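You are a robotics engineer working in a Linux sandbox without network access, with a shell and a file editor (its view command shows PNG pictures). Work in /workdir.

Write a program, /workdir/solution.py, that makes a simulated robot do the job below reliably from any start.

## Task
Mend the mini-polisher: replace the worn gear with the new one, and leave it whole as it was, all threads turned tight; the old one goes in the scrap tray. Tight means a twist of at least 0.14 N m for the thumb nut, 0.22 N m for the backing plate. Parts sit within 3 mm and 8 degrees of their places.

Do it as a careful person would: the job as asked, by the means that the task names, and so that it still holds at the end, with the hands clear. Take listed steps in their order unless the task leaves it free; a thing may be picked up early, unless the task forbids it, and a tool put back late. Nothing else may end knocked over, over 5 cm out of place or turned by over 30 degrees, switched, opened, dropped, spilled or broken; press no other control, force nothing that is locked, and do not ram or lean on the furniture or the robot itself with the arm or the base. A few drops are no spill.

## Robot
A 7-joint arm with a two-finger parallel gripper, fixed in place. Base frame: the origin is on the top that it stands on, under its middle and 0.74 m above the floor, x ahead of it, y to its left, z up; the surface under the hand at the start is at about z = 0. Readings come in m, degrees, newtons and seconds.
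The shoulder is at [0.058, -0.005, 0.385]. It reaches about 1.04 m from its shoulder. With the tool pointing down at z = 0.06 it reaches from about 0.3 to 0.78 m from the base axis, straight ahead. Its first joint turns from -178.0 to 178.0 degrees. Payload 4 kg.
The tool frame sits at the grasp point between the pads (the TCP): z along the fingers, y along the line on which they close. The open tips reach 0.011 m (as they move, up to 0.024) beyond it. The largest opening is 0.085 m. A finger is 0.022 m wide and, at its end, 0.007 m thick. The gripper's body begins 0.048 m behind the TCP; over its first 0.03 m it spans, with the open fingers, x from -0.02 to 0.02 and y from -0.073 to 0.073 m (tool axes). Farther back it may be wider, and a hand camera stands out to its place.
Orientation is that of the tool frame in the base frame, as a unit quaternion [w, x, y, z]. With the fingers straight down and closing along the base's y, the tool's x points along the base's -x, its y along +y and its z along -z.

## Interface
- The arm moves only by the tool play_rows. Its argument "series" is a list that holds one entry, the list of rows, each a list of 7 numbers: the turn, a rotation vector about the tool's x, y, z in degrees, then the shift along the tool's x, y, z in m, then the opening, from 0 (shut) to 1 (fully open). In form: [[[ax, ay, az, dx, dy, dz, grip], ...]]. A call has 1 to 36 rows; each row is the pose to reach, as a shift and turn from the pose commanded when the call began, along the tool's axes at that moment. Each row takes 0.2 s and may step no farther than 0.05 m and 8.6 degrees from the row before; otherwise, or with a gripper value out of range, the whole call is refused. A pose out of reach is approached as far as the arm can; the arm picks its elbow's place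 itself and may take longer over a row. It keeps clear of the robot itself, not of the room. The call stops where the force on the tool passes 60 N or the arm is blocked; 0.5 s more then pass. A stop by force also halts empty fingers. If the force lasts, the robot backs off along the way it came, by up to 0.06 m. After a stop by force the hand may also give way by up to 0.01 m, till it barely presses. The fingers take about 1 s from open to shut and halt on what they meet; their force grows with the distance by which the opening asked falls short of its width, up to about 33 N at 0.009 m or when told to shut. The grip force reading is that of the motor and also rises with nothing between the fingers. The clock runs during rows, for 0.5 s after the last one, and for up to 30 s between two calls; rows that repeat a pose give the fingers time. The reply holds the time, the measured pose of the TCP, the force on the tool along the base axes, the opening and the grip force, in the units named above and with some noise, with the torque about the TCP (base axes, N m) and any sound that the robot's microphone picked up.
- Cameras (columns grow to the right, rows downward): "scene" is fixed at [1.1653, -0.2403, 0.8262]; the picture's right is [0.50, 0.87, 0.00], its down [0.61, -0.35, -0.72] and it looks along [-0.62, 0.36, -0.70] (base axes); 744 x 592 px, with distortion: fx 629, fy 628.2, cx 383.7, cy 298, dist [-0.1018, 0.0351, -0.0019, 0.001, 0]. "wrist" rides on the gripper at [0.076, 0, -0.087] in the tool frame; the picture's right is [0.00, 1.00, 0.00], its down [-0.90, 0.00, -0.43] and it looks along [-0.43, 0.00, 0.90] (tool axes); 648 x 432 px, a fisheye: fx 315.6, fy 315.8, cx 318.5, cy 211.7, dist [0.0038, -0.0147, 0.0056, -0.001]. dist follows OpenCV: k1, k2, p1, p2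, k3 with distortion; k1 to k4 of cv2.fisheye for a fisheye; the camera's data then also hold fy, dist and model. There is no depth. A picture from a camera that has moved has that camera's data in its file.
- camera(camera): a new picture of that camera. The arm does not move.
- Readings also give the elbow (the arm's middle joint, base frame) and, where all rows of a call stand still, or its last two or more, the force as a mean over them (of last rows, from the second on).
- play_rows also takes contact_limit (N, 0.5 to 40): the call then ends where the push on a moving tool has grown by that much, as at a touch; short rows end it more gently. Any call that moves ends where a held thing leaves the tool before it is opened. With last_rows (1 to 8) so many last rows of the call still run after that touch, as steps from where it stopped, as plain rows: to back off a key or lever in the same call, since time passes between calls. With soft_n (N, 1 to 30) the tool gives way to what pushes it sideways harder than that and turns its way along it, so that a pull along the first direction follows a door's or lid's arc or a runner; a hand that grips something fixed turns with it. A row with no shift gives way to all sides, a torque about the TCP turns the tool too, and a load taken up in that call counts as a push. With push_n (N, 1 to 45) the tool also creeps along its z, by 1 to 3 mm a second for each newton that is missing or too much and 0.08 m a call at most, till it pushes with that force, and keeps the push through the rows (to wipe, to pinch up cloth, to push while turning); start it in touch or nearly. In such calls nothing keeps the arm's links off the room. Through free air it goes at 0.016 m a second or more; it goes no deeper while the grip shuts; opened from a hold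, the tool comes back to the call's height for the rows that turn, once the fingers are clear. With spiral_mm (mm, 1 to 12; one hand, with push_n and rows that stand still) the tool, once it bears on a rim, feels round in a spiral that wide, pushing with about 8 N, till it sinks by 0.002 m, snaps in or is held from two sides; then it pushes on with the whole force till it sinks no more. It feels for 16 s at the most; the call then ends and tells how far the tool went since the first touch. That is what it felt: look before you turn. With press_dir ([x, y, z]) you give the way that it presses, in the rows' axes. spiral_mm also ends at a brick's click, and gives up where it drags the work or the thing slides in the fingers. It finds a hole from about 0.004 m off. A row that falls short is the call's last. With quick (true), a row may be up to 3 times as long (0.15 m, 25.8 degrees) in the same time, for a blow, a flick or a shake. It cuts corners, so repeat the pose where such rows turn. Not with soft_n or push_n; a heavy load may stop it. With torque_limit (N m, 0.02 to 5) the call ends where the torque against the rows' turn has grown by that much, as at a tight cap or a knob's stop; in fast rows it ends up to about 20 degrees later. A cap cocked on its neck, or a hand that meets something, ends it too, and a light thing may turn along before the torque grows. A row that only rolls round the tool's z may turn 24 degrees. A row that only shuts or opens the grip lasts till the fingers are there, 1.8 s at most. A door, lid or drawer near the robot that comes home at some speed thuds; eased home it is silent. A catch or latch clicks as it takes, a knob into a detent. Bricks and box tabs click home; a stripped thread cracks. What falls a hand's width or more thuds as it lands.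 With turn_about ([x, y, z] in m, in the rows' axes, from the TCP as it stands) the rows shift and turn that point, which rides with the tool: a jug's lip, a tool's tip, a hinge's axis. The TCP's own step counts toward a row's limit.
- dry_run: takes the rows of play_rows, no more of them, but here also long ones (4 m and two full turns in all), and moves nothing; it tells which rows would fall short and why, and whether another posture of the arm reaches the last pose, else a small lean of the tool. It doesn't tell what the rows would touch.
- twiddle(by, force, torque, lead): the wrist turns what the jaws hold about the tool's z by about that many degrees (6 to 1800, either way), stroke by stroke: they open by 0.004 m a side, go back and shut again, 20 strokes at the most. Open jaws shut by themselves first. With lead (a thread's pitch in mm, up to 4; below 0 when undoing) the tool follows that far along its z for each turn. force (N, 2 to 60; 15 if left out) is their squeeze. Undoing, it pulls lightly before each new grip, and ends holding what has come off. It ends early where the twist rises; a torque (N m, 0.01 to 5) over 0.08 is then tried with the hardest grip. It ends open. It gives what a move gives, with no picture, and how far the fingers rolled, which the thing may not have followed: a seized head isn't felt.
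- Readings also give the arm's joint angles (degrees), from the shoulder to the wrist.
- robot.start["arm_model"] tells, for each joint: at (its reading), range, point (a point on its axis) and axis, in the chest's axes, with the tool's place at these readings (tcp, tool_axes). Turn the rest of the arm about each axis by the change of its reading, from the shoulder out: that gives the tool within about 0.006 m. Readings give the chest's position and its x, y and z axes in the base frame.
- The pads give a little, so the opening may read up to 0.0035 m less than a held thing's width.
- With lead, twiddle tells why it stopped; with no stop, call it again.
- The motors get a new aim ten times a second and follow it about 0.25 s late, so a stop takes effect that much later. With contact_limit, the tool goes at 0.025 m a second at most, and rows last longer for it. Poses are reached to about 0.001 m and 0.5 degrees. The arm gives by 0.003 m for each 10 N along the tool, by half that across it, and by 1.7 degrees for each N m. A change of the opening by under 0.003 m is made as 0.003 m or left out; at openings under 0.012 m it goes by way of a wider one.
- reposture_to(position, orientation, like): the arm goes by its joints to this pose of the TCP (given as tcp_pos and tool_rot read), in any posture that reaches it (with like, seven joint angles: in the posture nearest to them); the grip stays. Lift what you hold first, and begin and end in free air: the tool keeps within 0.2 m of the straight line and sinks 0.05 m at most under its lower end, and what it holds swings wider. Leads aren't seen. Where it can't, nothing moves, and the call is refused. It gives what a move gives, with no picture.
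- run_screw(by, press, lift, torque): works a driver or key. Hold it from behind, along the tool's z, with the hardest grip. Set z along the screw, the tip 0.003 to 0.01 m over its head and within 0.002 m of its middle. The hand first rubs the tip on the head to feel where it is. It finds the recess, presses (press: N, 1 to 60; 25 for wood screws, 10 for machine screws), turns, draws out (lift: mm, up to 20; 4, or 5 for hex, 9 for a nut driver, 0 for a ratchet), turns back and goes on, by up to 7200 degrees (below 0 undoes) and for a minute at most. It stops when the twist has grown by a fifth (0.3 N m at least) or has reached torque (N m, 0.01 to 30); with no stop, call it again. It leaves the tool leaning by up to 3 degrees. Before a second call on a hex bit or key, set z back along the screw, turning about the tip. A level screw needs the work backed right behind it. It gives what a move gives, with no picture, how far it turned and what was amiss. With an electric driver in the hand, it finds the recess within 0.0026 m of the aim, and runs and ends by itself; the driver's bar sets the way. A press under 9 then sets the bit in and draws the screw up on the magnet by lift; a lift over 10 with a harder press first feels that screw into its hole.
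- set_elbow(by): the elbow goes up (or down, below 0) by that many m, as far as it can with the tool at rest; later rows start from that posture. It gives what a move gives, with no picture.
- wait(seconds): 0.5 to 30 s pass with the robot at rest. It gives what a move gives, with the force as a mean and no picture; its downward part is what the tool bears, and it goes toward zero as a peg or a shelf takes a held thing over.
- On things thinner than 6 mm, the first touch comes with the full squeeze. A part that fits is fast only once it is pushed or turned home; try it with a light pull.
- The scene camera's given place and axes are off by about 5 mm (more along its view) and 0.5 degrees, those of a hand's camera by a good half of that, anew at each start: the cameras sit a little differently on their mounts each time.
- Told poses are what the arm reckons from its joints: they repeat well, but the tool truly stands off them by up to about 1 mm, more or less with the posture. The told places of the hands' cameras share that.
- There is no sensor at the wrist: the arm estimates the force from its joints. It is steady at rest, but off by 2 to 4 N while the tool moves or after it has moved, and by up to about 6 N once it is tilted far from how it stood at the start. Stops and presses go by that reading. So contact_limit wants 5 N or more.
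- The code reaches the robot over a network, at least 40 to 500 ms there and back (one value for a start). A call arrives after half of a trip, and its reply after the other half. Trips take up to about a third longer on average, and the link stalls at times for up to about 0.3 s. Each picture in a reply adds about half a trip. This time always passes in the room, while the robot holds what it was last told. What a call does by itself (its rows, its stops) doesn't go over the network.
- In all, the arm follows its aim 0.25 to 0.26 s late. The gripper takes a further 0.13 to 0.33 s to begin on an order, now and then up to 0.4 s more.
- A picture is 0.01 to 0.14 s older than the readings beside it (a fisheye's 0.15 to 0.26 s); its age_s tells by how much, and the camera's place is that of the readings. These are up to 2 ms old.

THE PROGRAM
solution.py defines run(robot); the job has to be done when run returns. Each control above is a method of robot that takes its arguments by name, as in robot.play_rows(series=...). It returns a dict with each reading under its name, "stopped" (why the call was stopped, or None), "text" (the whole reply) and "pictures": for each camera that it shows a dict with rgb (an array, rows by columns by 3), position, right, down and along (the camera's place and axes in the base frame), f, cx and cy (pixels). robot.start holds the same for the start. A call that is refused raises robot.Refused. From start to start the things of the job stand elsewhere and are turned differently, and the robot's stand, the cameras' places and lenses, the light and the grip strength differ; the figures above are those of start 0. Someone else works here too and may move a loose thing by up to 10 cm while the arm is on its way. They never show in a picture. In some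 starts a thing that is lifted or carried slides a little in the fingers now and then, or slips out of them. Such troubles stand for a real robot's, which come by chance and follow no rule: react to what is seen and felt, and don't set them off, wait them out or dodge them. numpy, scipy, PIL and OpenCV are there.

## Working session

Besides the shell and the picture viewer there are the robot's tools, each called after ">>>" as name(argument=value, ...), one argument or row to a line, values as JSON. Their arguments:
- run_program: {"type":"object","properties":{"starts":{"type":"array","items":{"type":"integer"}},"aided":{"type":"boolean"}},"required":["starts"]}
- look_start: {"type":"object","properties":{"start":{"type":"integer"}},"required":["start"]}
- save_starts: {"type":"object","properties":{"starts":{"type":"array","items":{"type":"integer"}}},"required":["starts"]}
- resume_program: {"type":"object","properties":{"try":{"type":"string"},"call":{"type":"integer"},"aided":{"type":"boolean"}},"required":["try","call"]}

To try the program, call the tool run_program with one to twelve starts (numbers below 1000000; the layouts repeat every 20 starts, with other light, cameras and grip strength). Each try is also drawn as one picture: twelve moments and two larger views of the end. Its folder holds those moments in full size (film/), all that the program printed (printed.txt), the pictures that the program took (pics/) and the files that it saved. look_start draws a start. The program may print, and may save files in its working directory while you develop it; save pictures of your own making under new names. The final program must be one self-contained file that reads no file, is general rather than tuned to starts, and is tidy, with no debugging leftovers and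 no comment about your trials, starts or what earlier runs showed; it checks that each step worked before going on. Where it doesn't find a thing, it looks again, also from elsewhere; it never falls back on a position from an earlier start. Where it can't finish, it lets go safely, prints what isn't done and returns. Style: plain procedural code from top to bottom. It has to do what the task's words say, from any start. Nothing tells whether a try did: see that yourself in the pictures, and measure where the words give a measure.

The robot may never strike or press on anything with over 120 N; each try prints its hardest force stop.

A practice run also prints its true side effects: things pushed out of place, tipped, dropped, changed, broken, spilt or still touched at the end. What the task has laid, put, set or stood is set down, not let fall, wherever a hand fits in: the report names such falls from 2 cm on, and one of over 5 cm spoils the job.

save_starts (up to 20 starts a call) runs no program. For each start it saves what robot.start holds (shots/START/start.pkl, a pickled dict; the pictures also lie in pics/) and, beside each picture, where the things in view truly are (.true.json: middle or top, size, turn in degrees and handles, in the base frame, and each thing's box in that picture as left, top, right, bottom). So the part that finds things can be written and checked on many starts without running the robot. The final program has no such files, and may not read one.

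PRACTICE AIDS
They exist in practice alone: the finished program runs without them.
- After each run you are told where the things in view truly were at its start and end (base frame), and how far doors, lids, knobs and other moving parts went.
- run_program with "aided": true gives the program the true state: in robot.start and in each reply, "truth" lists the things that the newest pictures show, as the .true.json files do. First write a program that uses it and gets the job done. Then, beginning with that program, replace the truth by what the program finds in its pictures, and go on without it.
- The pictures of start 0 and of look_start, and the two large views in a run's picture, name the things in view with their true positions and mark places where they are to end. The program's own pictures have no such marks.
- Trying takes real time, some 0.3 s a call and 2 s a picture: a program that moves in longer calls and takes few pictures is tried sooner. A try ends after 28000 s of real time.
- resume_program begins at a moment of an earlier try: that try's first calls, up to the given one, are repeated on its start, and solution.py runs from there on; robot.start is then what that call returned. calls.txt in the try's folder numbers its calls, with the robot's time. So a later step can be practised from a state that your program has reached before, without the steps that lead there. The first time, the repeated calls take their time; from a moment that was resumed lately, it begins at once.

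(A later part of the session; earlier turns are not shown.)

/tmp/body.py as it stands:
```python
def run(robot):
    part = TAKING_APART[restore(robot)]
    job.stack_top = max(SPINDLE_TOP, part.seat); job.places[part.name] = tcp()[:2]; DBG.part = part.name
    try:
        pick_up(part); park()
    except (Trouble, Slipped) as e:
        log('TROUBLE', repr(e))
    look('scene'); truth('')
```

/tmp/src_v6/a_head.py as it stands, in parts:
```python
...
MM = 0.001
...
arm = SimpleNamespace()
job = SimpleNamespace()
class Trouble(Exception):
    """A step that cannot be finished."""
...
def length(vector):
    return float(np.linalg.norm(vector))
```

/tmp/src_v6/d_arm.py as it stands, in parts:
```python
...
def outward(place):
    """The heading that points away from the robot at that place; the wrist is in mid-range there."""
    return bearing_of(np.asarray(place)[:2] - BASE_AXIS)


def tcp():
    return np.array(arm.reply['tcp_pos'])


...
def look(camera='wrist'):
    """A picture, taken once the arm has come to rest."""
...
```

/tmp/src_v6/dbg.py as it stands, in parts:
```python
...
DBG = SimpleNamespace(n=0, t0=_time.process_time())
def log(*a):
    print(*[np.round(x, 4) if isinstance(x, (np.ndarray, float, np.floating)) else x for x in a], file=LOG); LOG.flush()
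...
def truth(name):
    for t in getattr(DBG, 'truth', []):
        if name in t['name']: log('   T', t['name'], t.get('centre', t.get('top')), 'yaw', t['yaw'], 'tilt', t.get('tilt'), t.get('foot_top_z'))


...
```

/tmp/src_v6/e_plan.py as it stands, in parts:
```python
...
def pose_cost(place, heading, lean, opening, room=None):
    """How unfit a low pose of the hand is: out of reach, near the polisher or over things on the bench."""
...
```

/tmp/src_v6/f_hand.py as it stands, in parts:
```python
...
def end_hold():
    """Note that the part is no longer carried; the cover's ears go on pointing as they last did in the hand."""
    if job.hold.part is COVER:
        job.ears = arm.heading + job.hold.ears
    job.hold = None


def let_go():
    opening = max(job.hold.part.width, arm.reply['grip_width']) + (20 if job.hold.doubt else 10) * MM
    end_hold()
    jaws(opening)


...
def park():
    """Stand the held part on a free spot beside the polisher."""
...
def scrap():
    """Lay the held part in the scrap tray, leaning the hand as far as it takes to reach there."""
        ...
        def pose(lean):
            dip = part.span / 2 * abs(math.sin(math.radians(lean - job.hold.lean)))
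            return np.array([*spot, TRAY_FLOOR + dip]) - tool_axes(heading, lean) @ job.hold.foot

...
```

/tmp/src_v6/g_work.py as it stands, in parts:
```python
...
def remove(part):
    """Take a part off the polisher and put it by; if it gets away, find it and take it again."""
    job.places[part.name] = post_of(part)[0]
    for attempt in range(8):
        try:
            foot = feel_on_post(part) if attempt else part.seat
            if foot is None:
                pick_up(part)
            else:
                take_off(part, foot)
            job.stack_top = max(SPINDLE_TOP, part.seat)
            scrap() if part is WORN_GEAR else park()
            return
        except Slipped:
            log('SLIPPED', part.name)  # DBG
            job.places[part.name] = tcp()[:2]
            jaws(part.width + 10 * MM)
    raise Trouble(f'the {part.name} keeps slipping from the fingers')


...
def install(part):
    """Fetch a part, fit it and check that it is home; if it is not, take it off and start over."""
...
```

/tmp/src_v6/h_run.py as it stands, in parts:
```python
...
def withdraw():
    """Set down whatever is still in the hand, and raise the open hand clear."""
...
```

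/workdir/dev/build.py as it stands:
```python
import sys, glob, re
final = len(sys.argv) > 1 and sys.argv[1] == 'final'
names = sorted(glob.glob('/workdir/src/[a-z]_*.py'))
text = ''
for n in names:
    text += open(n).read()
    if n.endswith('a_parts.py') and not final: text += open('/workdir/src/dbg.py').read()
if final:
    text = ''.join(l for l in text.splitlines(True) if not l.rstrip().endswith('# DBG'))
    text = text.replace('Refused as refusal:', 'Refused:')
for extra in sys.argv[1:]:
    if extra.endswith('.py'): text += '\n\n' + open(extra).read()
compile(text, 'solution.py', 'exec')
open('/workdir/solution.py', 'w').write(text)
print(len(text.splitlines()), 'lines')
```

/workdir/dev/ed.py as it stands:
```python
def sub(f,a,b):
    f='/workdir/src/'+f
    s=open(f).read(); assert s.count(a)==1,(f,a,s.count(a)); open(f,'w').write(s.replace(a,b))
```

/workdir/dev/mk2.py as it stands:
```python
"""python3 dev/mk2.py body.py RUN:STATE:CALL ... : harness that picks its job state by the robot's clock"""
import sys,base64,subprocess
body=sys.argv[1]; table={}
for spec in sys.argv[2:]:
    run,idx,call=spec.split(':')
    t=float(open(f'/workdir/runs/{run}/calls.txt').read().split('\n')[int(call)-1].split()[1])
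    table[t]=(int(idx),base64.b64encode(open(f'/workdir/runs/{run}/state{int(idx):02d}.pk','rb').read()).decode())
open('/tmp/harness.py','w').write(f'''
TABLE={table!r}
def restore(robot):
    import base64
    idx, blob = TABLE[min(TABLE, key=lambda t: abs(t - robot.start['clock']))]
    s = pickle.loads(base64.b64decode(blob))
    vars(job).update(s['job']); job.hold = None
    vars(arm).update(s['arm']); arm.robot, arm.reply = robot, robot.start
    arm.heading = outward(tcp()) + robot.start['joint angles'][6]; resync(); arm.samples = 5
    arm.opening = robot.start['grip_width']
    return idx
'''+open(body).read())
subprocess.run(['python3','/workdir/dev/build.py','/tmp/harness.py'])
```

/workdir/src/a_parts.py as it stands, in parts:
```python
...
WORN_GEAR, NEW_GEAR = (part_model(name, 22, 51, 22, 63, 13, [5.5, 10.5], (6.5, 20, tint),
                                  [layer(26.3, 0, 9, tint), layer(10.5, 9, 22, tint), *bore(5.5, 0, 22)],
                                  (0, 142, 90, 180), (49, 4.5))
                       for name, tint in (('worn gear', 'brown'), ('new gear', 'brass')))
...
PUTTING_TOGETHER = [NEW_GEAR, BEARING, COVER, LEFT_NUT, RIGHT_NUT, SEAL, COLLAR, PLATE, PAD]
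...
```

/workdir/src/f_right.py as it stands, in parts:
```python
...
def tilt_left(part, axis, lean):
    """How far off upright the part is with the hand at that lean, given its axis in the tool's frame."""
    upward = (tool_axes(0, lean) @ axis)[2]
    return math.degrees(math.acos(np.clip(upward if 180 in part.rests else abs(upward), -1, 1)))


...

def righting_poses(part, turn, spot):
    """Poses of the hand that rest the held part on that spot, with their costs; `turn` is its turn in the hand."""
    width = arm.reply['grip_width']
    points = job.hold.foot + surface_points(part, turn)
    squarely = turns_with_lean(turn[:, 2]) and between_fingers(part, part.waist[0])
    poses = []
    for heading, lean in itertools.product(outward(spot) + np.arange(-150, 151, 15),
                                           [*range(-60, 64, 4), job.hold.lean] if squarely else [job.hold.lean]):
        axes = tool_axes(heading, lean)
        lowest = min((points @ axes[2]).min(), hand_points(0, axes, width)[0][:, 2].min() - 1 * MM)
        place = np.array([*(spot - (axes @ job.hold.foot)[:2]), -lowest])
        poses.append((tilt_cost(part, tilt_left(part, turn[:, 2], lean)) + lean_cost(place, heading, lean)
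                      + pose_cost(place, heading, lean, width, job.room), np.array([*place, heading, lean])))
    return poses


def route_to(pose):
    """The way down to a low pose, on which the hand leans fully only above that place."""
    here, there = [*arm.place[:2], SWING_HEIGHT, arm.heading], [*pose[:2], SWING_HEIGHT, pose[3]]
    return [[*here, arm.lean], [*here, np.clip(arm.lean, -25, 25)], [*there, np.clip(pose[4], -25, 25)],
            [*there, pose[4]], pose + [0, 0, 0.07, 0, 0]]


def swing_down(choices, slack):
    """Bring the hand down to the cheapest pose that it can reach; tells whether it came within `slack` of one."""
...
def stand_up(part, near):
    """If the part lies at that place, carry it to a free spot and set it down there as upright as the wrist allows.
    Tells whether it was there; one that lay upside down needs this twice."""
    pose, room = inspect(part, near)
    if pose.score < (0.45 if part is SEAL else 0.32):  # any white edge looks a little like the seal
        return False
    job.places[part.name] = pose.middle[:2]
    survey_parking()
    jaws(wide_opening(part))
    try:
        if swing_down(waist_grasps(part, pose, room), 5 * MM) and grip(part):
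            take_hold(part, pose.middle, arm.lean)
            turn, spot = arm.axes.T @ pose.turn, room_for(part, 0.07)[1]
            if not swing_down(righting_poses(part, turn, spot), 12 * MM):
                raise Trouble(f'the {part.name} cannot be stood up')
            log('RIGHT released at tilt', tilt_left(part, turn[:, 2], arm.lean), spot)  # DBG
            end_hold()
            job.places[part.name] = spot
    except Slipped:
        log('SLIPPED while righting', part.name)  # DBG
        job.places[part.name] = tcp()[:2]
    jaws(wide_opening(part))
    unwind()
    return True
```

```bash
cd /workdir && cat > /tmp/b3.py <<'E'
def run(robot):
    idx = restore(robot)
    part = PUTTING_TOGETHER[idx - 10]; DBG.part = part.name
    job.places[part.name] = tcp()[:2]
    try:
        install(part)
        print('done')
    except Trouble as t:
        print('Stopped', t)
    withdraw()
    look('scene'); truth('')
E
python3 dev/mk2.py /tmp/b3.py 052_start321:10:298
```

```text
1653 lines
```

>>> resume_program(
  try="052_start321",
  call=298,
  aided=true,
)

```text
start 321: the program ran to its end; ended at 770 s after 160 calls; force stops 0; side effects: none; picture: runs/053_start321/film.png
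truly, at the start (base frame, m): new gear middle [0.584, 0.441, 0.011], turned -116.0 degrees; gear cover middle [0.39, 0.24, 0.087], turned 0.0 degrees; grease seal middle [0.39, 0.24, 0.103], turned 0.0 degrees; dust collar middle [0.39, 0.24, 0.113], turned 0.0 degrees; foam pad middle [0.39, 0.24, 0.154], turned 0.0 degrees; thumb nut middle [0.39, 0.194, 0.096], turned 0.0 degrees; thumb nut middle [0.39, 0.286, 0.096], turned 0.0 degrees; backing plate middle [0.39, 0.24, 0.13], turned 0.0 degrees; scrap tray top [0.755, 0.31, 0.004], turned 0.0 degrees
truly, at the end (base frame, m): new gear middle [0.39, 0.24, 0.074], turned -133.0 degrees; ball bearing middle [0.58, 0.014, 0.005], turned 90.0 degrees; gear cover middle [0.474, -0.066, 0.012], turned 110.0 degrees; grease seal middle [0.422, -0.012, 0.004], turned 0.0 degrees; dust collar middle [0.546, 0.072, 0.006], turned 0.0 degrees; foam pad middle [0.389, 0.061, 0.011], turned 0.0 degrees; thumb nut middle [0.521, 0.01, 0.013], turned -152.0 degrees; thumb nut middle [0.606, 0.076, 0.013], turned -169.0 degrees; backing plate middle [0.474, 0.062, 0.012], turned 91.0 degrees; worn gear middle [0.74, 0.305, 0.015], turned 27.0 degrees; scrap tray top [0.755, 0.31, 0.004], turned 0.0 degrees; leaflet middle [0.292, 0.538, 0.133], turned 13.0 degrees
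done
```

```bash
cd /workdir && grep -n -E "POSE|RIGHT|spot new|SLIP|T new" runs/053_start321/log.txt | cut -c1-160; sed -n 40,80p runs/053_start321/log.txt | cut -c1-200
```

```text
4:   T new gear [0.587, 0.449, 0.011] yaw 98.0 tilt 180 [0.0, 0.022]
5:spot new gear [([0.5877, 0.4479], 0.5, 0.48)]
16:   T new gear [0.587, 0.449, 0.011] yaw 98.0 tilt 180 [0.0, 0.022]
17:spot new gear [([0.5882, 0.4479], 0.45, 0.44)]
22:   T new gear [0.587, 0.449, 0.011] yaw 98.0 tilt 180 [0.0, 0.022]
23:spot new gear [([0.5879, 0.4478], 0.5, 0.45)]
31:   T new gear [0.587, 0.449, 0.011] yaw 98.0 tilt 180 [0.0, 0.022]
32:spot new gear [([0.5881, 0.4478], 0.49, 0.42)]
47:   T new gear [0.588, 0.449, 0.011] yaw 98.0 tilt 180 [0.0, 0.022]
48:POSE new gear [0.5881 0.4478 0.0117] tilt 180 dir -82 lift 0.0 score 0.5957
57:RIGHT pose [0.585, 0.447, 0.031, 8.0, 15.0] cost [np.float64(28.3)]
66:RIGHT pose [0.693, 0.011, 0.032, -118.261, -24.0] cost [np.float64(27.8)]
74:RIGHT released at tilt 141.0 [0.6979 0.0194]
82:   T new gear [0.703, 0.02, 0.015] yaw -29.0 tilt 141 [-0.015, 0.045]
83:spot new gear [([0.7012, 0.0119], 0.36, 0.33)]
88:   T new gear [0.703, 0.02, 0.015] yaw -29.0 tilt 141 [-0.015, 0.045]
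89:spot new gear [([0.7017, 0.0131], 0.43, 0.35), ([0.6055, 0.0768], 0.32, 0.49)]
97:   T new gear [0.703, 0.02, 0.015] yaw -29.0 tilt 141 [-0.015, 0.045]
98:spot new gear [([0.7012, 0.012], 0.35, 0.29)]
107:   T new gear [0.703, 0.02, 0.015] yaw -29.0 tilt 141 [-0.015, 0.045]
108:POSE new gear [0.7027 0.0194 0.0153] tilt 140 dir 79 lift 0.0 score 0.5745
117:RIGHT pose [0.703, 0.022, 0.032, 79.353, -30.0] cost [np.float64(14.2)]
128:RIGHT pose [0.619, -0.054, 0.033, -66.916, 52.0] cost [np.float64(17.1)]
136:RIGHT released at tilt 58.0419 [ 0.6259 -0.0686]
144:   T new gear [0.622, -0.055, 0.011] yaw -132.0 tilt 0 [0.0, 0.022]
145:spot new gear [([0.6217, -0.055], 0.81, 0.81)]
156:   T new gear [0.622, -0.055, 0.011] yaw -132.0 tilt 0 [0.0, 0.022]
157:spot new gear [([0.6227, -0.0549], 0.72, 0.83)]
163:   T new gear [0.622, -0.054, 0.011] yaw -132.0 tilt 0 [0.0, 0.022]
169:   T new gear [0.389, 0.24, 0.148] yaw -131.0 tilt 0 [0.137, 0.159]
184:   T new gear [0.39, 0.24, 0.074] yaw -133.0 tilt 0 [0.063, 0.085]
#31 PIC 0031_look_at wrist
#32 move<travel<look_at t 580.7 p [0.5816, 0.4034, 0.1893] a -0.2 F [-0.5, 0.4, -0.2] Tz -0.01 w 0.0358 gf 0.1 J [52, 43, -20] 
#34 PIC 0034_look_at wrist
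#35 move<travel<look_at t 582.6 p [0.5634, 0.4269, 0.1898] a -0.2 F [0.2, -0.9, -0.1] Tz -0.09 w 0.0358 gf 0.0 J [55, 43, -23] 
#37 PIC 0037_look_at wrist
#38 move<travel<look_at t 584.7 p [0.5182, 0.4485, 0.1908] a -0.2 F [2.6, -0.1, -2.0] Tz -0.12 w 0.0358 gf 0.0 J [61, 43, -25] 
#40 PIC 0040_look_at wrist
   T new gear [0.588, 0.449, 0.011] yaw 98.0 tilt 180 [0.0, 0.022]
POSE new gear [0.5881 0.4478 0.0117] tilt 180 dir -82 lift 0.0 score 0.5957
#41 move<travel<look_at t 591.0 p [0.5174, 0.4489, 0.2993] a -0.1 F [0.7, -1.6, 0.4] Tz -0.12 w 0.0358 gf 0.0 J [59, 45, -28] 
#42 move<travel<look_at t 592.5 p [0.5283, 0.4477, 0.3004] a -0.1 F [1.2, -0.4, -1.3] Tz -0.28 w 0.0358 gf 0.0 J [58, 44, -29] 
#44 PIC 0044_look_at wrist
#45 roll<travel<look_at t 595.8 p [0.5276, 0.4486, 0.3002] a -90.2 F [-0.4, -0.8, -0.8] Tz -0.23 w 0.0358 gf 0.0 J [62, 60, -114] 
#46 move<travel<look_at t 598.7 p [0.5806, -0.0009, 0.2805] a -89.8 F [0.2, -0.3, 0.3] Tz -0.08 w 0.0358 gf 0.0 J [33, 63, -57] 
#48 PIC 0048_look_at wrist
#49 jaws<stand_up<pick_up t 601.3 p [0.5805, -0.0004, 0.2804] a -89.8 F [0.34, -0.37, 0.58] Tz -0.09 w 0.0659 gf 0.1 J [33, 63, -57] 
dry [ 0.5847  0.4473  0.031   8.     15.    ] every row is in reach
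RIGHT pose [0.585, 0.447, 0.031, 8.0, 15.0] cost [np.float64(28.3)]
#51 move<<genexpr><swing_down t 602.5 p [0.5801, -0.0006, 0.2395] a -89.8 F [2.3, -0.7, 1.5] Tz 0.0 w 0.0659 gf 0.0 J [32, 60, -55] 
#52 move<<genexpr><swing_down t 603.3 p [0.5803, -0.0007, 0.2403] a -89.8 F [2.0, -0.7, 0.9] Tz 0.03 w 0.0659 gf 0.1 J [32, 60, -55] 
#53 move<<genexpr><swing_down t 607.8 p [0.5854, 0.4462, 0.239] a 8.2 F [0.9, -0.7, -0.7] Tz 0.03 w 0.0659 gf 0.0 J [62, 43, -18] 
#54 move<<genexpr><swing_down t 608.5 p [0.5852, 0.4467, 0.2391] a 8.0 F [-0.1, -0.5, -1.2] Tz -0.01 w 0.0659 gf 0.1 J [62, 43, -18] 
#55 move<<genexpr><swing_down t 609.9 p [0.5861, 0.4475, 0.1006] a 8.0 F [0.2, -1.3, -0.4] Tz -0.09 w 0.0659 gf 0.0 J [60, 37, -16] 
#56 move<descend<swing_down t 614.2 p [0.5853, 0.4468, 0.0305] a 8.0 F [0.6, -0.5, 0.4] Tz -0.06 w 0.0659 gf 0.2 J [60, 35, -15] 
#57 jaws<grip<stand_up t 616.1 p [0.5853, 0.4469, 0.0306] a 8.1 F [0.55, -0.48, 0.49] Tz -0.05 w 0.0506 gf 40.8 J [60, 35, -15] 
dry [ 6.933000e-01  1.090000e-02  3.170000e-02 -1.182609e+02 -2.400000e+01] every row is in reach
RIGHT pose [0.693, 0.011, 0.032, -118.261, -24.0] cost [np.float64(27.8)]
#59 move<<genexpr><swing_down t 618.9 p [0.5854, 0.4477, 0.24] a 8.0 F [1.5, -2.4, -1.0] Tz 0.06 w 0.0506 gf 40.8 J [62, 42, -19] 
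#60 move<<genexpr><swing_down t 619.6 p [0.5854, 0.4477, 0.2398] a 8.0 F [1.5, -2.4, -1.1] Tz 0.06 w 0.0506 gf 41.9 J [62, 42, -19] 
#61 move<<genexpr><swing_down t 624.6 p [0.6888, 0.031, 0.2397] a -112.5 F [-0.5, 1.0, -3.9] Tz -0.11 w 0.0506 gf 40.9 J [15, 49, -73] 
#62 move<<genexpr><swing_down t 625.4 p [0.6939, 0.0113, 0.2404] a -118.4 F [-1.2, -0.2, -1.7] Tz -0.26 w 0.0506 gf 41.3 J [13, 49, -75] 
#63 move<<genexpr><swing_down t 626.1 p [0.6937, 0.0109, 0.2397] a -118.2 F [-0.6, 0.4, -1.4] Tz -0.17 w 0.0506 gf 41.0 J [13, 49, -75] 
#64 move<<genexpr><swing_down t 627.5 p [0.6936, 0.0109, 0.101] a -118.3 F [-2.1, -2.1, -3.3] Tz -0.17 w 0.0506 gf 41.5 J [12, 44, -64] 
#65 move<descend<swing_down t 631.8 p [0.6932, 0.0115, 0.0318] a -118.2 F [-1.5, -1.8, -0.3] Tz 0.06 w 0.0506 gf 40.8 J [11, 41, -60] 
RIGHT released at tilt 141.0 [0.6979 0.0194]
#66 jaws<stand_up<pick_up t 633.1 p [0.6932, 0.0117, 0.0318] a -118.2 F [-1.48, -1.69, 0.57] Tz 0.05 w 0.0666 gf 0.1 J [11, 41, -60] 
#67 move<unwind<stand_up t 635.0 p [0.6929, 0.011, 0.24] a -118.3 F [-1.5, -0.6, -2.1] Tz -0.14 w 0.0666 gf 0.0 J [14, 50, -74] 
#68 move<unwind<stand_up t 637.3 p [0.4803, 0.0074, 0.4503] a -118.4 F [0.5, 0.4, -0.9] Tz -0.18 w 0.0666 gf 0.2 J [49, 76, -93] 
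#69 stand_up<pick_up<install t 642.8 p [0.4801, 0.0072, 0.45] a 0.9 F [0.7, -0.5, 0.6] Tz -0.15 w 0.0666 gf 0.1 J [2, 2, 1] 
[2.3, 14.9, 2.1, 81.0, -0.5, 84.3, 0.7]
#70 move<travel<look_at t 644.9 p [0.6691, 0.0206, 0.2012] a -0.0 F [-0.5, -0.5, 0.1] Tz -0.15 w 0.0666 gf 0.2 J [2, 1, -2] 
```

```bash
cd /workdir && ls -d runs/*318 runs/*323; cat runs/051_start318/printed.txt; ls runs/051_start318 runs/051_start318/pics | tr '\n' ' ' | cut -c1-2500; grep -n -v -E "play_rows$|wait$|camera$" runs/051_start318/calls.txt | tr '\n' ';' | cut -c1-2500
```

```text
runs/051_start318
runs/051_start323
runs/052_start318
runs/052_start323
Stopped: the right thumb nut is nowhere to be seen. Not done: take off the right thumb nut; take off the left thumb nut; take off the gear cover; take off the ball bearing; take off the worn gear; fit the new gear; fit the ball bearing; fit the gear cover; fit the left thumb nut; fit the right thumb nut; fit the grease seal; fit the dust collar; fit the backing plate; fit the foam pad
runs/051_start318: calls.txt film film.png pics printed.txt solution.py  runs/051_start318/pics: 000_scene.json 000_scene.png 000_wrist.json 000_wrist.png 005_wrist.json 005_wrist.png 009_wrist.json 009_wrist.png 013_wrist.json 013_wrist.png 019_wrist.json 019_wrist.png 024_wrist.json 024_wrist.png 030_wrist.json 030_wrist.png 034_wrist.json 034_wrist.png 038_wrist.json 038_wrist.png 040_scene.json 040_scene.png 046_wrist.json 046_wrist.png 068_wrist.json 068_wrist.png 107_wrist.json 107_wrist.png 126_wrist.json 126_wrist.png 169_wrist.json 169_wrist.png 223_wrist.json 223_wrist.png 229_wrist.json 229_wrist.png 233_wrist.json 233_wrist.png 236_wrist.json 236_wrist.png 239_wrist.json 239_wrist.png 243_wrist.json 243_wrist.png 246_wrist.json 246_wrist.png 249_wrist.json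 249_wrist.png 252_wrist.json 252_wrist.png 255_wrist.json 255_wrist.png 258_wrist.json 258_wrist.png 262_wrist.json 262_wrist.png 266_wrist.json 266_wrist.png 270_wrist.json 270_wrist.png 289_wrist.json 289_wrist.png 295_wrist.json 295_wrist.png 299_wrist.json 299_wrist.png 302_wrist.json 302_wrist.png 305_wrist.json 305_wrist.png 308_wrist.json 308_wrist.png 311_wrist.json 311_wrist.png 315_wrist.json 315_wrist.png 319_wrist.json 319_wrist.png 323_wrist.json 323_wrist.png 351_wrist.json 351_wrist.png 356_wrist.json 356_wrist.png 360_wrist.json 360_wrist.png 363_wrist.json 363_wrist.png 366_wrist.json 366_wrist.png 370_wrist.json 370_wrist.png 373_wrist.json 373_wrist.png 376_wrist.json 376_wrist.png 380_wrist.json 380_wrist.png 384_wrist.json 384_wrist.png 403_wrist.json 403_wrist.png 408_wrist.json 408_wrist.png 412_wrist.json 412_wrist.png 416_wrist.json 416_wrist.png 419_wrist.json 419_wrist.png 422_wrist.json 422_wrist.png 425_wrist.json 425_wrist.png 428_wrist.json 428_wrist.png 431_wrist.json 431_wrist.png 434_wrist.json 434_wrist.png 438_wrist.json 438_wrist.png 441_wrist.json 441_wrist.png 444_wrist.json 444_wrist.png 447_wrist.json 447_wrist.png 
231:231 444.9 s dry_run;239:239 460.9 s dry_run;244:244 469.9 s reposture_to;281:281 522.1 s dry_run;282:282 522.4 s dry_run;283:283 522.7 s dry_run;284:284 523.1 s dry_run;292:292 538.9 s dry_run;302:302 564.5 s reposture_to;339:339 617.8 s dry_run;347:347 632.8 s dry_run;352:352 643.9 s reposture_to;
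```

```bash
cd /workdir && python3 - <<'E'
from PIL import Image, ImageDraw
fs=['223','229','246','270','289','295','299','323','351','356','360','384','403','408','412','416']
W=Image.new('RGB',(4*486,4*324))
for i,f in enumerate(fs):
    im=Image.open(f'/workdir/runs/051_start318/pics/{f}_wrist.png').convert('RGB').resize((486,324)); ImageDraw.Draw(im).text((4,4),f,fill=(255,0,0)); W.paste(im,(i%4*486,i//4*324))
W.save('/tmp/v5.png')
E
cat runs/051_start318/pics/223_wrist.json | head -c 600; sed -n 185,200p runs/051_start318/calls.txt
```

```text
{"position": [0.5442, 0.1884, 0.2871], "right": [-0.0016, -1.0, 0.0005], "down": [-0.9029, 0.0016, 0.43], "along": [-0.43, 0.0002, -0.9029], "f": 315.6, "cx": 318.5, "cy": 211.7, "fy": 315.8, "dist": [0.0038, -0.0147, 0.0056, -0.001], "model": "fisheye", "age_s": 0.189}185 384.2 s camera
186 385.9 s play_rows
187 388.1 s play_rows
188 389.3 s play_rows
189 390.7 s wait
190 390.9 s camera
191 393.2 s play_rows
192 395.2 s play_rows
193 396.5 s wait
194 396.8 s camera
195 398.8 s play_rows
196 400.1 s wait
197 400.4 s camera
198 403.5 s play_rows
199 404.8 s wait
200 405.1 s camera
```

View /tmp/v5.png

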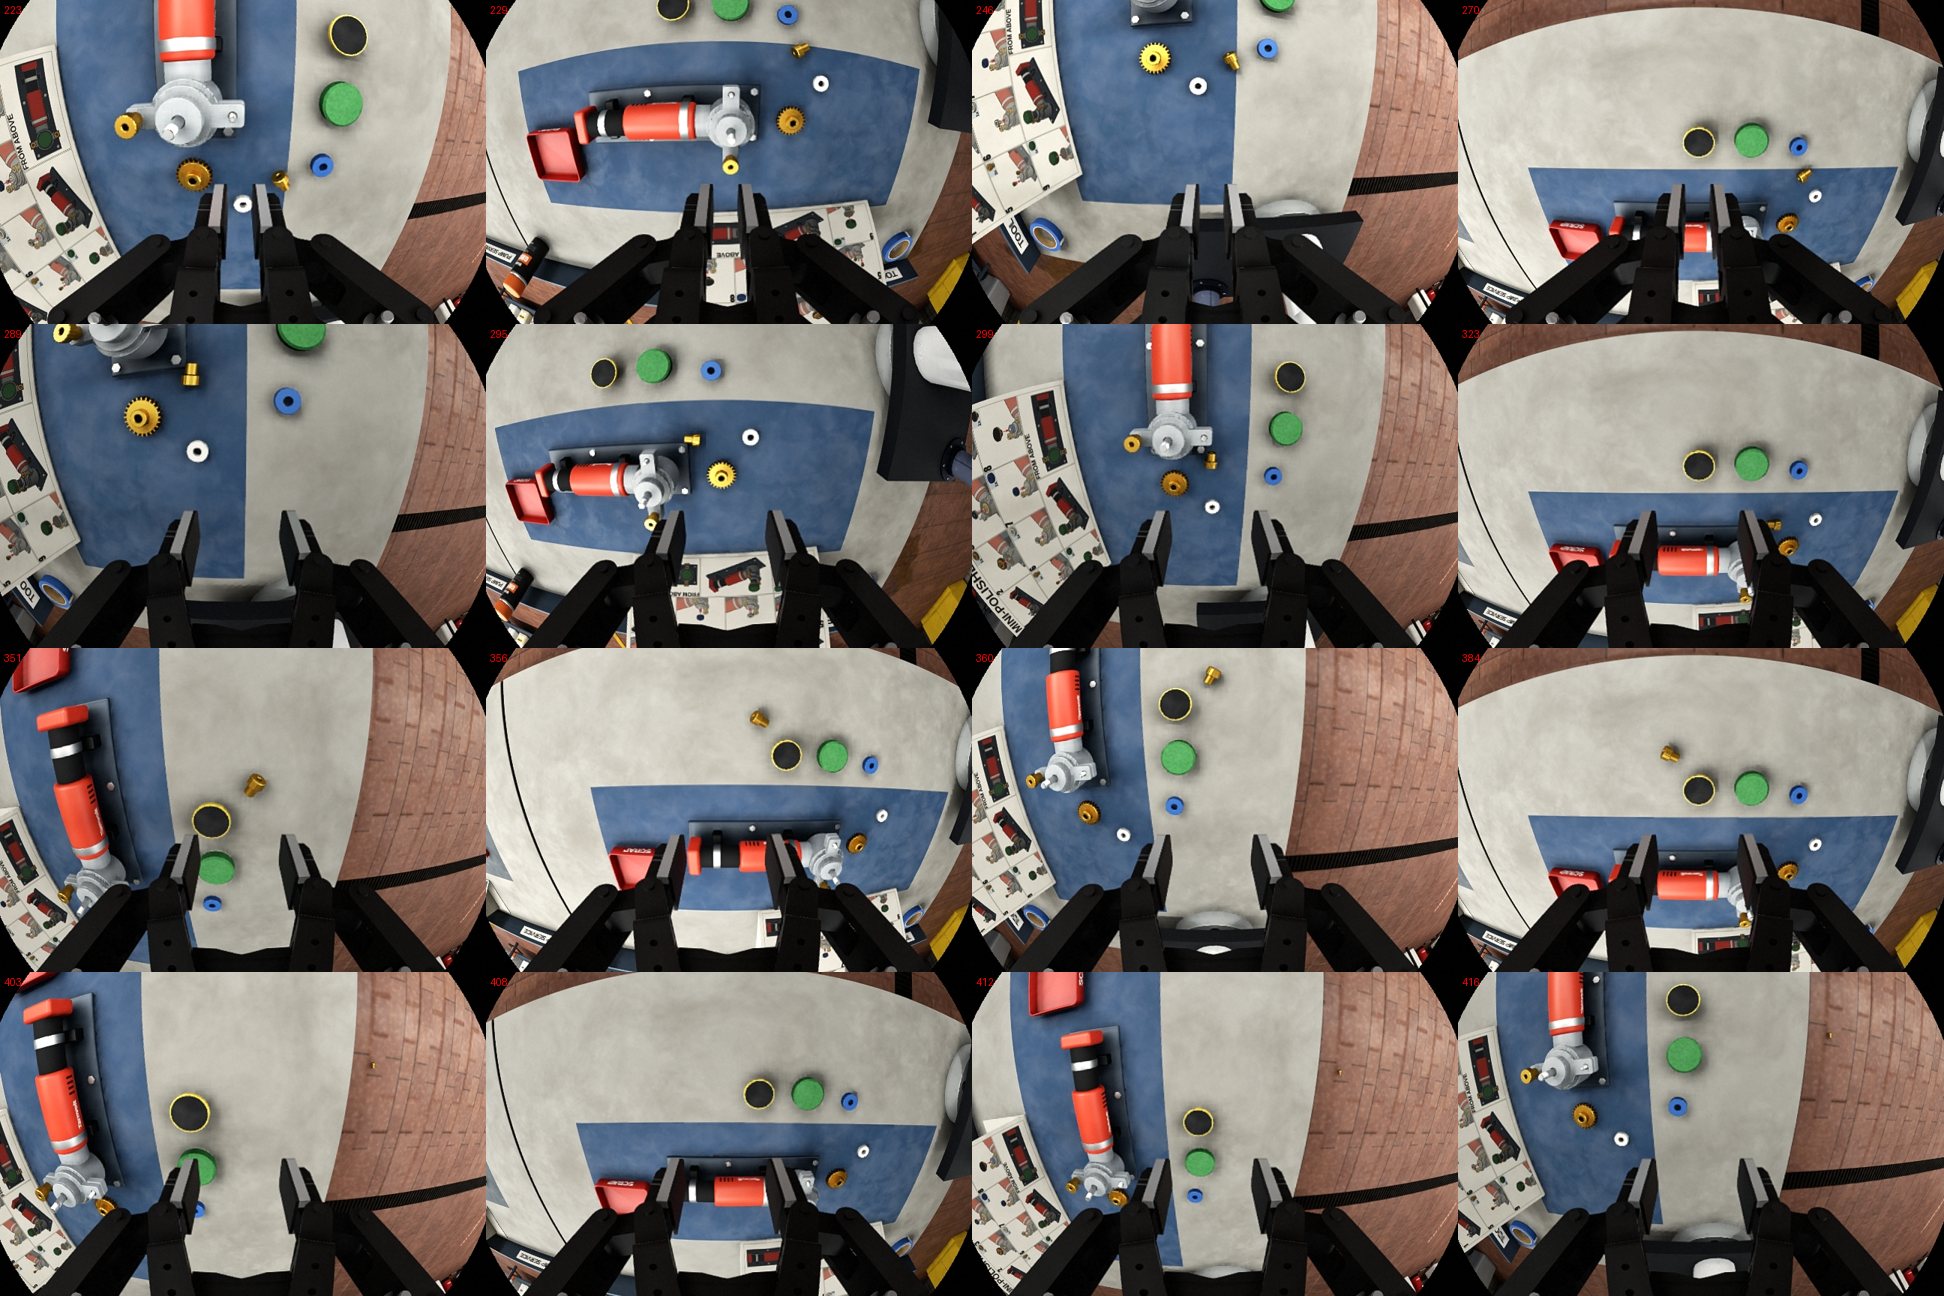

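```bash
cd /workdir && cat > /tmp/v6.py <<'E'
import re,glob,os
import numpy as np
rows=[]
for lg in sorted(glob.glob('/workdir/runs/*/log.txt')):
    lines=open(lg).read().split('\n')
    for i,l in enumerate(lines):
        if 'left the tool' in l and l.startswith('#'):
            m=re.match(r'#\d+ (\S+) t (\S+) p \[(.*?)\]',l)
            p=np.array(m.group(3).split(','),float)
            name=next((re.sub('SLIPPED (while righting )?','',k) for k in lines[i:i+4] if k.startswith('SLIPPED')),None)
            if not name: continue
            best=None
            for k in lines[i:i+120]:
                t=re.match(r'   T (.*?) \[(.*?)\] yaw \S+ tilt (\d+)',k)
                if t and t.group(1) in name:
                    c=np.array(t.group(2).split(','),float)
                    if 'nut' in name and c[2]>0.09: continue
                    best=(round(np.linalg.norm(c[:2]-p[:2])*1000),int(t.group(3)),round(c[2]*1000)); break
            rows.append((name[-6:],m.group(1),round(p[2],3),best,os.path.basename(os.path.dirname(lg))))
for r in sorted(rows,key=lambda r:r[:2]): print(*r)
E
python3 /tmp/v6.py
```

```text
 cover move<<genexpr><swing_down 0.192 (43, 180, 12) 035_start14
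 cover move<set_down<park 0.065 (7, 0, 12) 052_start323
 cover move<travel<bring_over 0.178 (7, 0, 12) 021_start14
 cover move<travel<bring_over 0.157 (4, 0, 12) 021_start14
 cover move<travel<bring_over 0.18 (63, 180, 12) 021_start3
 cover move<travel<bring_over 0.18 (57, 0, 12) 037_start46
 cover move<travel<bring_over 0.18 (12, 0, 12) 037_start46
 cover move<travel<bring_over 0.18 (1, 0, 12) 038_start53
 cover move<travel<bring_over 0.18 (1, 0, 12) 052_start313
 cover move<travel<set_down 0.179 (92, 0, 12) 038_start63
 cover roll<travel<bring_over 0.179 (4, 0, 12) 037_start46
 plate move<<genexpr><swing_down 0.239 (129, 48, 15) 033_start14
 plate move<fling<remove 0.222 (172, 180, 12) 033_start14
 plate move<travel<bring_over 0.179 (253, 180, 12) 038_start47
LIPPED jaws<grip<take_off 0.159 None 042_start106
LIPPED jaws<grip<take_off 0.159 None 042_start106
LIPPED move<travel 0.234 None 026_start9
am pad jaws<pick_up<install 0.027 (9, 0, 11) 022_start7
am pad jaws<take_off<remove 0.169 None 022_start7
am pad move<<genexpr><swing_down 0.24 (40, 180, 11) 037_start46
am pad move<take_off<remove 0.183 None 021_start3
am pad move<take_off<remove 0.184 None 022_start17
am pad move<take_off<remove 0.183 None 022_start7
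am pad move<take_off<remove 0.175 None 027_start30
am pad move<travel<bring_over 0.184 (9, 0, 11) 022_start7
am pad move<travel<bring_over 0.184 (12, 0, 11) 037_start58
am pad move<travel<bring_over 0.183 (79, 0, 11) 038_start65
am pad move<travel<set_down 0.182 (222, 90, 28) 037_start46
am pad move<travel<set_down 0.184 (42, 0, 11) 038_start63
am pad move<travel<set_down 0.183 (58, 180, 11) 040_start106
collar move<descend<set_down 0.036 (3, 0, 6) 022_start10
collar move<travel<set_down 0.17 (35, 0, 6) 038_start56
e seal move<<genexpr><swing_down 0.239 (53, 0, 4) 033_start6
e seal move<travel<bring_over 0.17 (57, 0, 4) 022_start6
e seal move<travel<fling 0.219 None 027_start13
e seal move<travel<fling 0.22 None 027_start15
earing move<travel<set_down 0.17 (63, 0, 5) 038_start60
mb nut move<<genexpr><swing_down 0.241 (211, 0, 13) 038_start56
mb nut move<<genexpr><swing_down 0.201 (390, 0, 13) 040_start106
mb nut move<<genexpr><swing_down 0.149 (292, 0, 13) 044_start217
mb nut move<fling<remove 0.22 None 033_start9
mb nut move<take_off<remove 0.148 (300, 0, 13) 037_start49
mb nut move<travel<bring_over 0.184 (116, 180, 13) 021_start14
mb nut move<travel<bring_over 0.185 (94, 0, 13) 022_start4
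mb nut move<travel<bring_over 0.186 (259, 0, 13) 037_start46
mb nut move<travel<bring_over 0.184 (84, 0, 13) 038_start56
mb nut move<travel<bring_over 0.185 (203, 0, 13) 038_start56
mb nut move<travel<set_down 0.185 (302, 76, 10) 033_start6
mb nut move<travel<set_down 0.184 (273, 0, 13) 037_start46
mb nut move<travel<set_down 0.184 (78, 76, 10) 037_start48
mb nut move<travel<set_down 0.184 (190, 0, 13) 037_start49
mb nut move<travel<set_down 0.184 (297, 0, 13) 038_start53
mb nut move<travel<set_down 0.184 (290, 0, 13) 040_start106
mb nut move<travel<set_down 0.184 (64, 0, 13) 052_start318
n gear move<<genexpr><swing_down 0.158 (9, 180, 11) 048_start217
n gear move<take_off<remove 0.183 (352, 0, 15) 037_start46
n gear move<travel<fling 0.18 (3, 0, 11) 033_start14
n gear move<travel<scrap 0.182 (57, 0, 11) 048_start217
w gear move<travel<bring_over 0.183 (2, 0, 11) 038_start47
w gear move<travel<bring_over 0.182 (16, 180, 11) 052_start321
w gear move<travel<set_down 0.088 (5, 0, 11) 021_start3
```

```bash
cd /workdir && python3 - <<'E'
exec(open('/workdir/dev/ed.py').read())
sub('f_right.py','''def righting_poses(part, turn, spot):''','''def righting_poses(part, turn, spot, headings, room):''')
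sub('f_right.py','''    poses = []
    for heading, lean in itertools.product(outward(spot) + np.arange(-150, 151, 15),
                                           [*range(-60, 64, 4), job.hold.lean] if squarely else [job.hold.lean]):
''','''    poses = []
    for heading, lean in itertools.product(headings, [job.hold.lean, *(range(-60, 64, 4) if squarely else ())]):
''')
sub('f_right.py','pose_cost(place, heading, lean, width, job.room)','pose_cost(place, heading, lean, width, room)')
sub('f_right.py','''    """The way down to a low pose, on which the hand leans fully only above that place."""
''','''    """The way to a low pose: a short lift if the hand is there already, else high up and leaning only at the end."""
    if length(pose[:3] - arm.place) < 0.045 and abs(pose[3] - arm.heading) < 1:
        return [[*arm.place + [0, 0, 0.04], arm.heading, arm.lean], pose + [0, 0, 0.04, 0, 0]]
''')
sub('f_right.py','''    """If the part lies at that place, carry it to a free spot and set it down there as upright as the wrist allows.
    Tells whether it was there; one that lay upside down needs this twice."""''',
'''    """If the part lies at that place, set it down as upright as the wrist allows, on a free spot if it has no room
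    where it is. Tells whether it was there; one that lay upside down needs this twice."""''')
sub('f_right.py','''            if not swing_down(righting_poses(part, turn, spot), 12 * MM):
                raise Trouble(f'the {part.name} cannot be stood up')
            log('RIGHT released at tilt', tilt_left(part, turn[:, 2], arm.lean), spot)  # DBG
            end_hold()
            job.places[part.name] = spot
''','''            choices = righting_poses(part, turn, spot, outward(spot) + np.arange(-150, 151, 15), job.room)
            if pose.lift < 2 * MM and pose.turn[2, 2] < 0.9:
                right_here = righting_poses(part, turn, pose.middle[:2], [arm.heading], room)
                log('HERE', round(min(c for c, _ in right_here), 1), 'there', round(min(c for c, _ in choices), 1))  # DBG
                choices += [(cost - 3, other) for cost, other in right_here if cost < 22]
            if not swing_down(choices, 12 * MM):
                raise Trouble(f'the {part.name} cannot be stood up')
            job.places[part.name] = (tcp() + arm.axes @ job.hold.foot)[:2]
            log('RIGHT released at tilt', tilt_left(part, turn[:, 2], arm.lean), job.places[part.name])  # DBG
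            end_hold()
''')
sub('g_work.py','''            scrap() if part is WORN_GEAR else park()
            return
''','''            if part is WORN_GEAR:
                scrap()
            elif foot is None and not job.hold.lean and length(tcp()[:2] - job.tray) > 0.15:
                let_go()  # it stands where the hand gets at it
            else:
                park()
            return
''')
E
sed -n '/^def route_to/,$p' src/f_right.py; python3 dev/build.py dev/drop.py
```

```text
def route_to(pose):
    """The way to a low pose: a short lift if the hand is there already, else high up and leaning only at the end."""
    if length(pose[:3] - arm.place) < 0.045 and abs(pose[3] - arm.heading) < 1:
        return [[*arm.place + [0, 0, 0.04], arm.heading, arm.lean], pose + [0, 0, 0.04, 0, 0]]
    here, there = [*arm.place[:2], SWING_HEIGHT, arm.heading], [*pose[:2], SWING_HEIGHT, pose[3]]
    return [[*here, arm.lean], [*here, np.clip(arm.lean, -25, 25)], [*there, np.clip(pose[4], -25, 25)],
            [*there, pose[4]], pose + [0, 0, 0.07, 0, 0]]


def swing_down(choices, slack):
    """Bring the hand down to the cheapest pose that it can reach; tells whether it came within `slack` of one."""
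    poses = [pose for cost, pose in sorted(choices, key=lambda choice: choice[0]) if cost < 0.85 * UNFIT]
    for attempt in range(3 if poses else 0):
        if attempt:
            unwind()
        pose = next((pose for pose in poses[:30 + 60 * attempt] if can_follow(route_to(pose) + [pose])), None)
        if pose is None:
            continue
        log('RIGHT pose', np.round(pose, 3).tolist(), 'cost', [round(cost, 1) for cost, other in choices if other is pose])  # DBG
        if all(move(stop[:3], *stop[3:]) for stop in route_to(pose)) and descend(pose[2], 0, 4 * MM) < slack:
            return True
        poses = [other for other in poses if abs(other[3] - pose[3]) > 20 or abs(other[4] - pose[4]) > 12]
    return False


def stand_up(part, near):
    """If the part lies at that place, set it down as upright as the wrist allows, on a free spot if it has no room
    where it is. Tells whether it was there; one that lay upside down needs this twice."""
    pose, room = inspect(part, near)
    if pose.score < (0.45 if part is SEAL else 0.32):  # any white edge looks a little like the seal
        return False
    job.places[part.name] = pose.middle[:2]
    survey_parking()
    jaws(wide_opening(part))
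    try:
        if swing_down(waist_grasps(part, pose, room), 5 * MM) and grip(part):
            take_hold(part, pose.middle, arm.lean)
            turn, spot = arm.axes.T @ pose.turn, room_for(part, 0.07)[1]
            choices = righting_poses(part, turn, spot, outward(spot) + np.arange(-150, 151, 15), job.room)
            if pose.lift < 2 * MM and pose.turn[2, 2] < 0.9:
                right_here = righting_poses(part, turn, pose.middle[:2], [arm.heading], room)
                log('HERE', round(min(c for c, _ in right_here), 1), 'there', round(min(c for c, _ in choices), 1))  # DBG
                choices += [(cost - 3, other) for cost, other in right_here if cost < 22]
            if not swing_down(choices, 12 * MM):
                raise Trouble(f'the {part.name} cannot be stood up')
            job.places[part.name] = (tcp() + arm.axes @ job.hold.foot)[:2]
            log('RIGHT released at tilt', tilt_left(part, turn[:, 2], arm.lean), job.places[part.name])  # DBG
            end_hold()
    except Slipped:
        log('SLIPPED while righting', part.name)  # DBG
        job.places[part.name] = tcp()[:2]
    jaws(wide_opening(part))
    unwind()
    return True


1680 lines
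```

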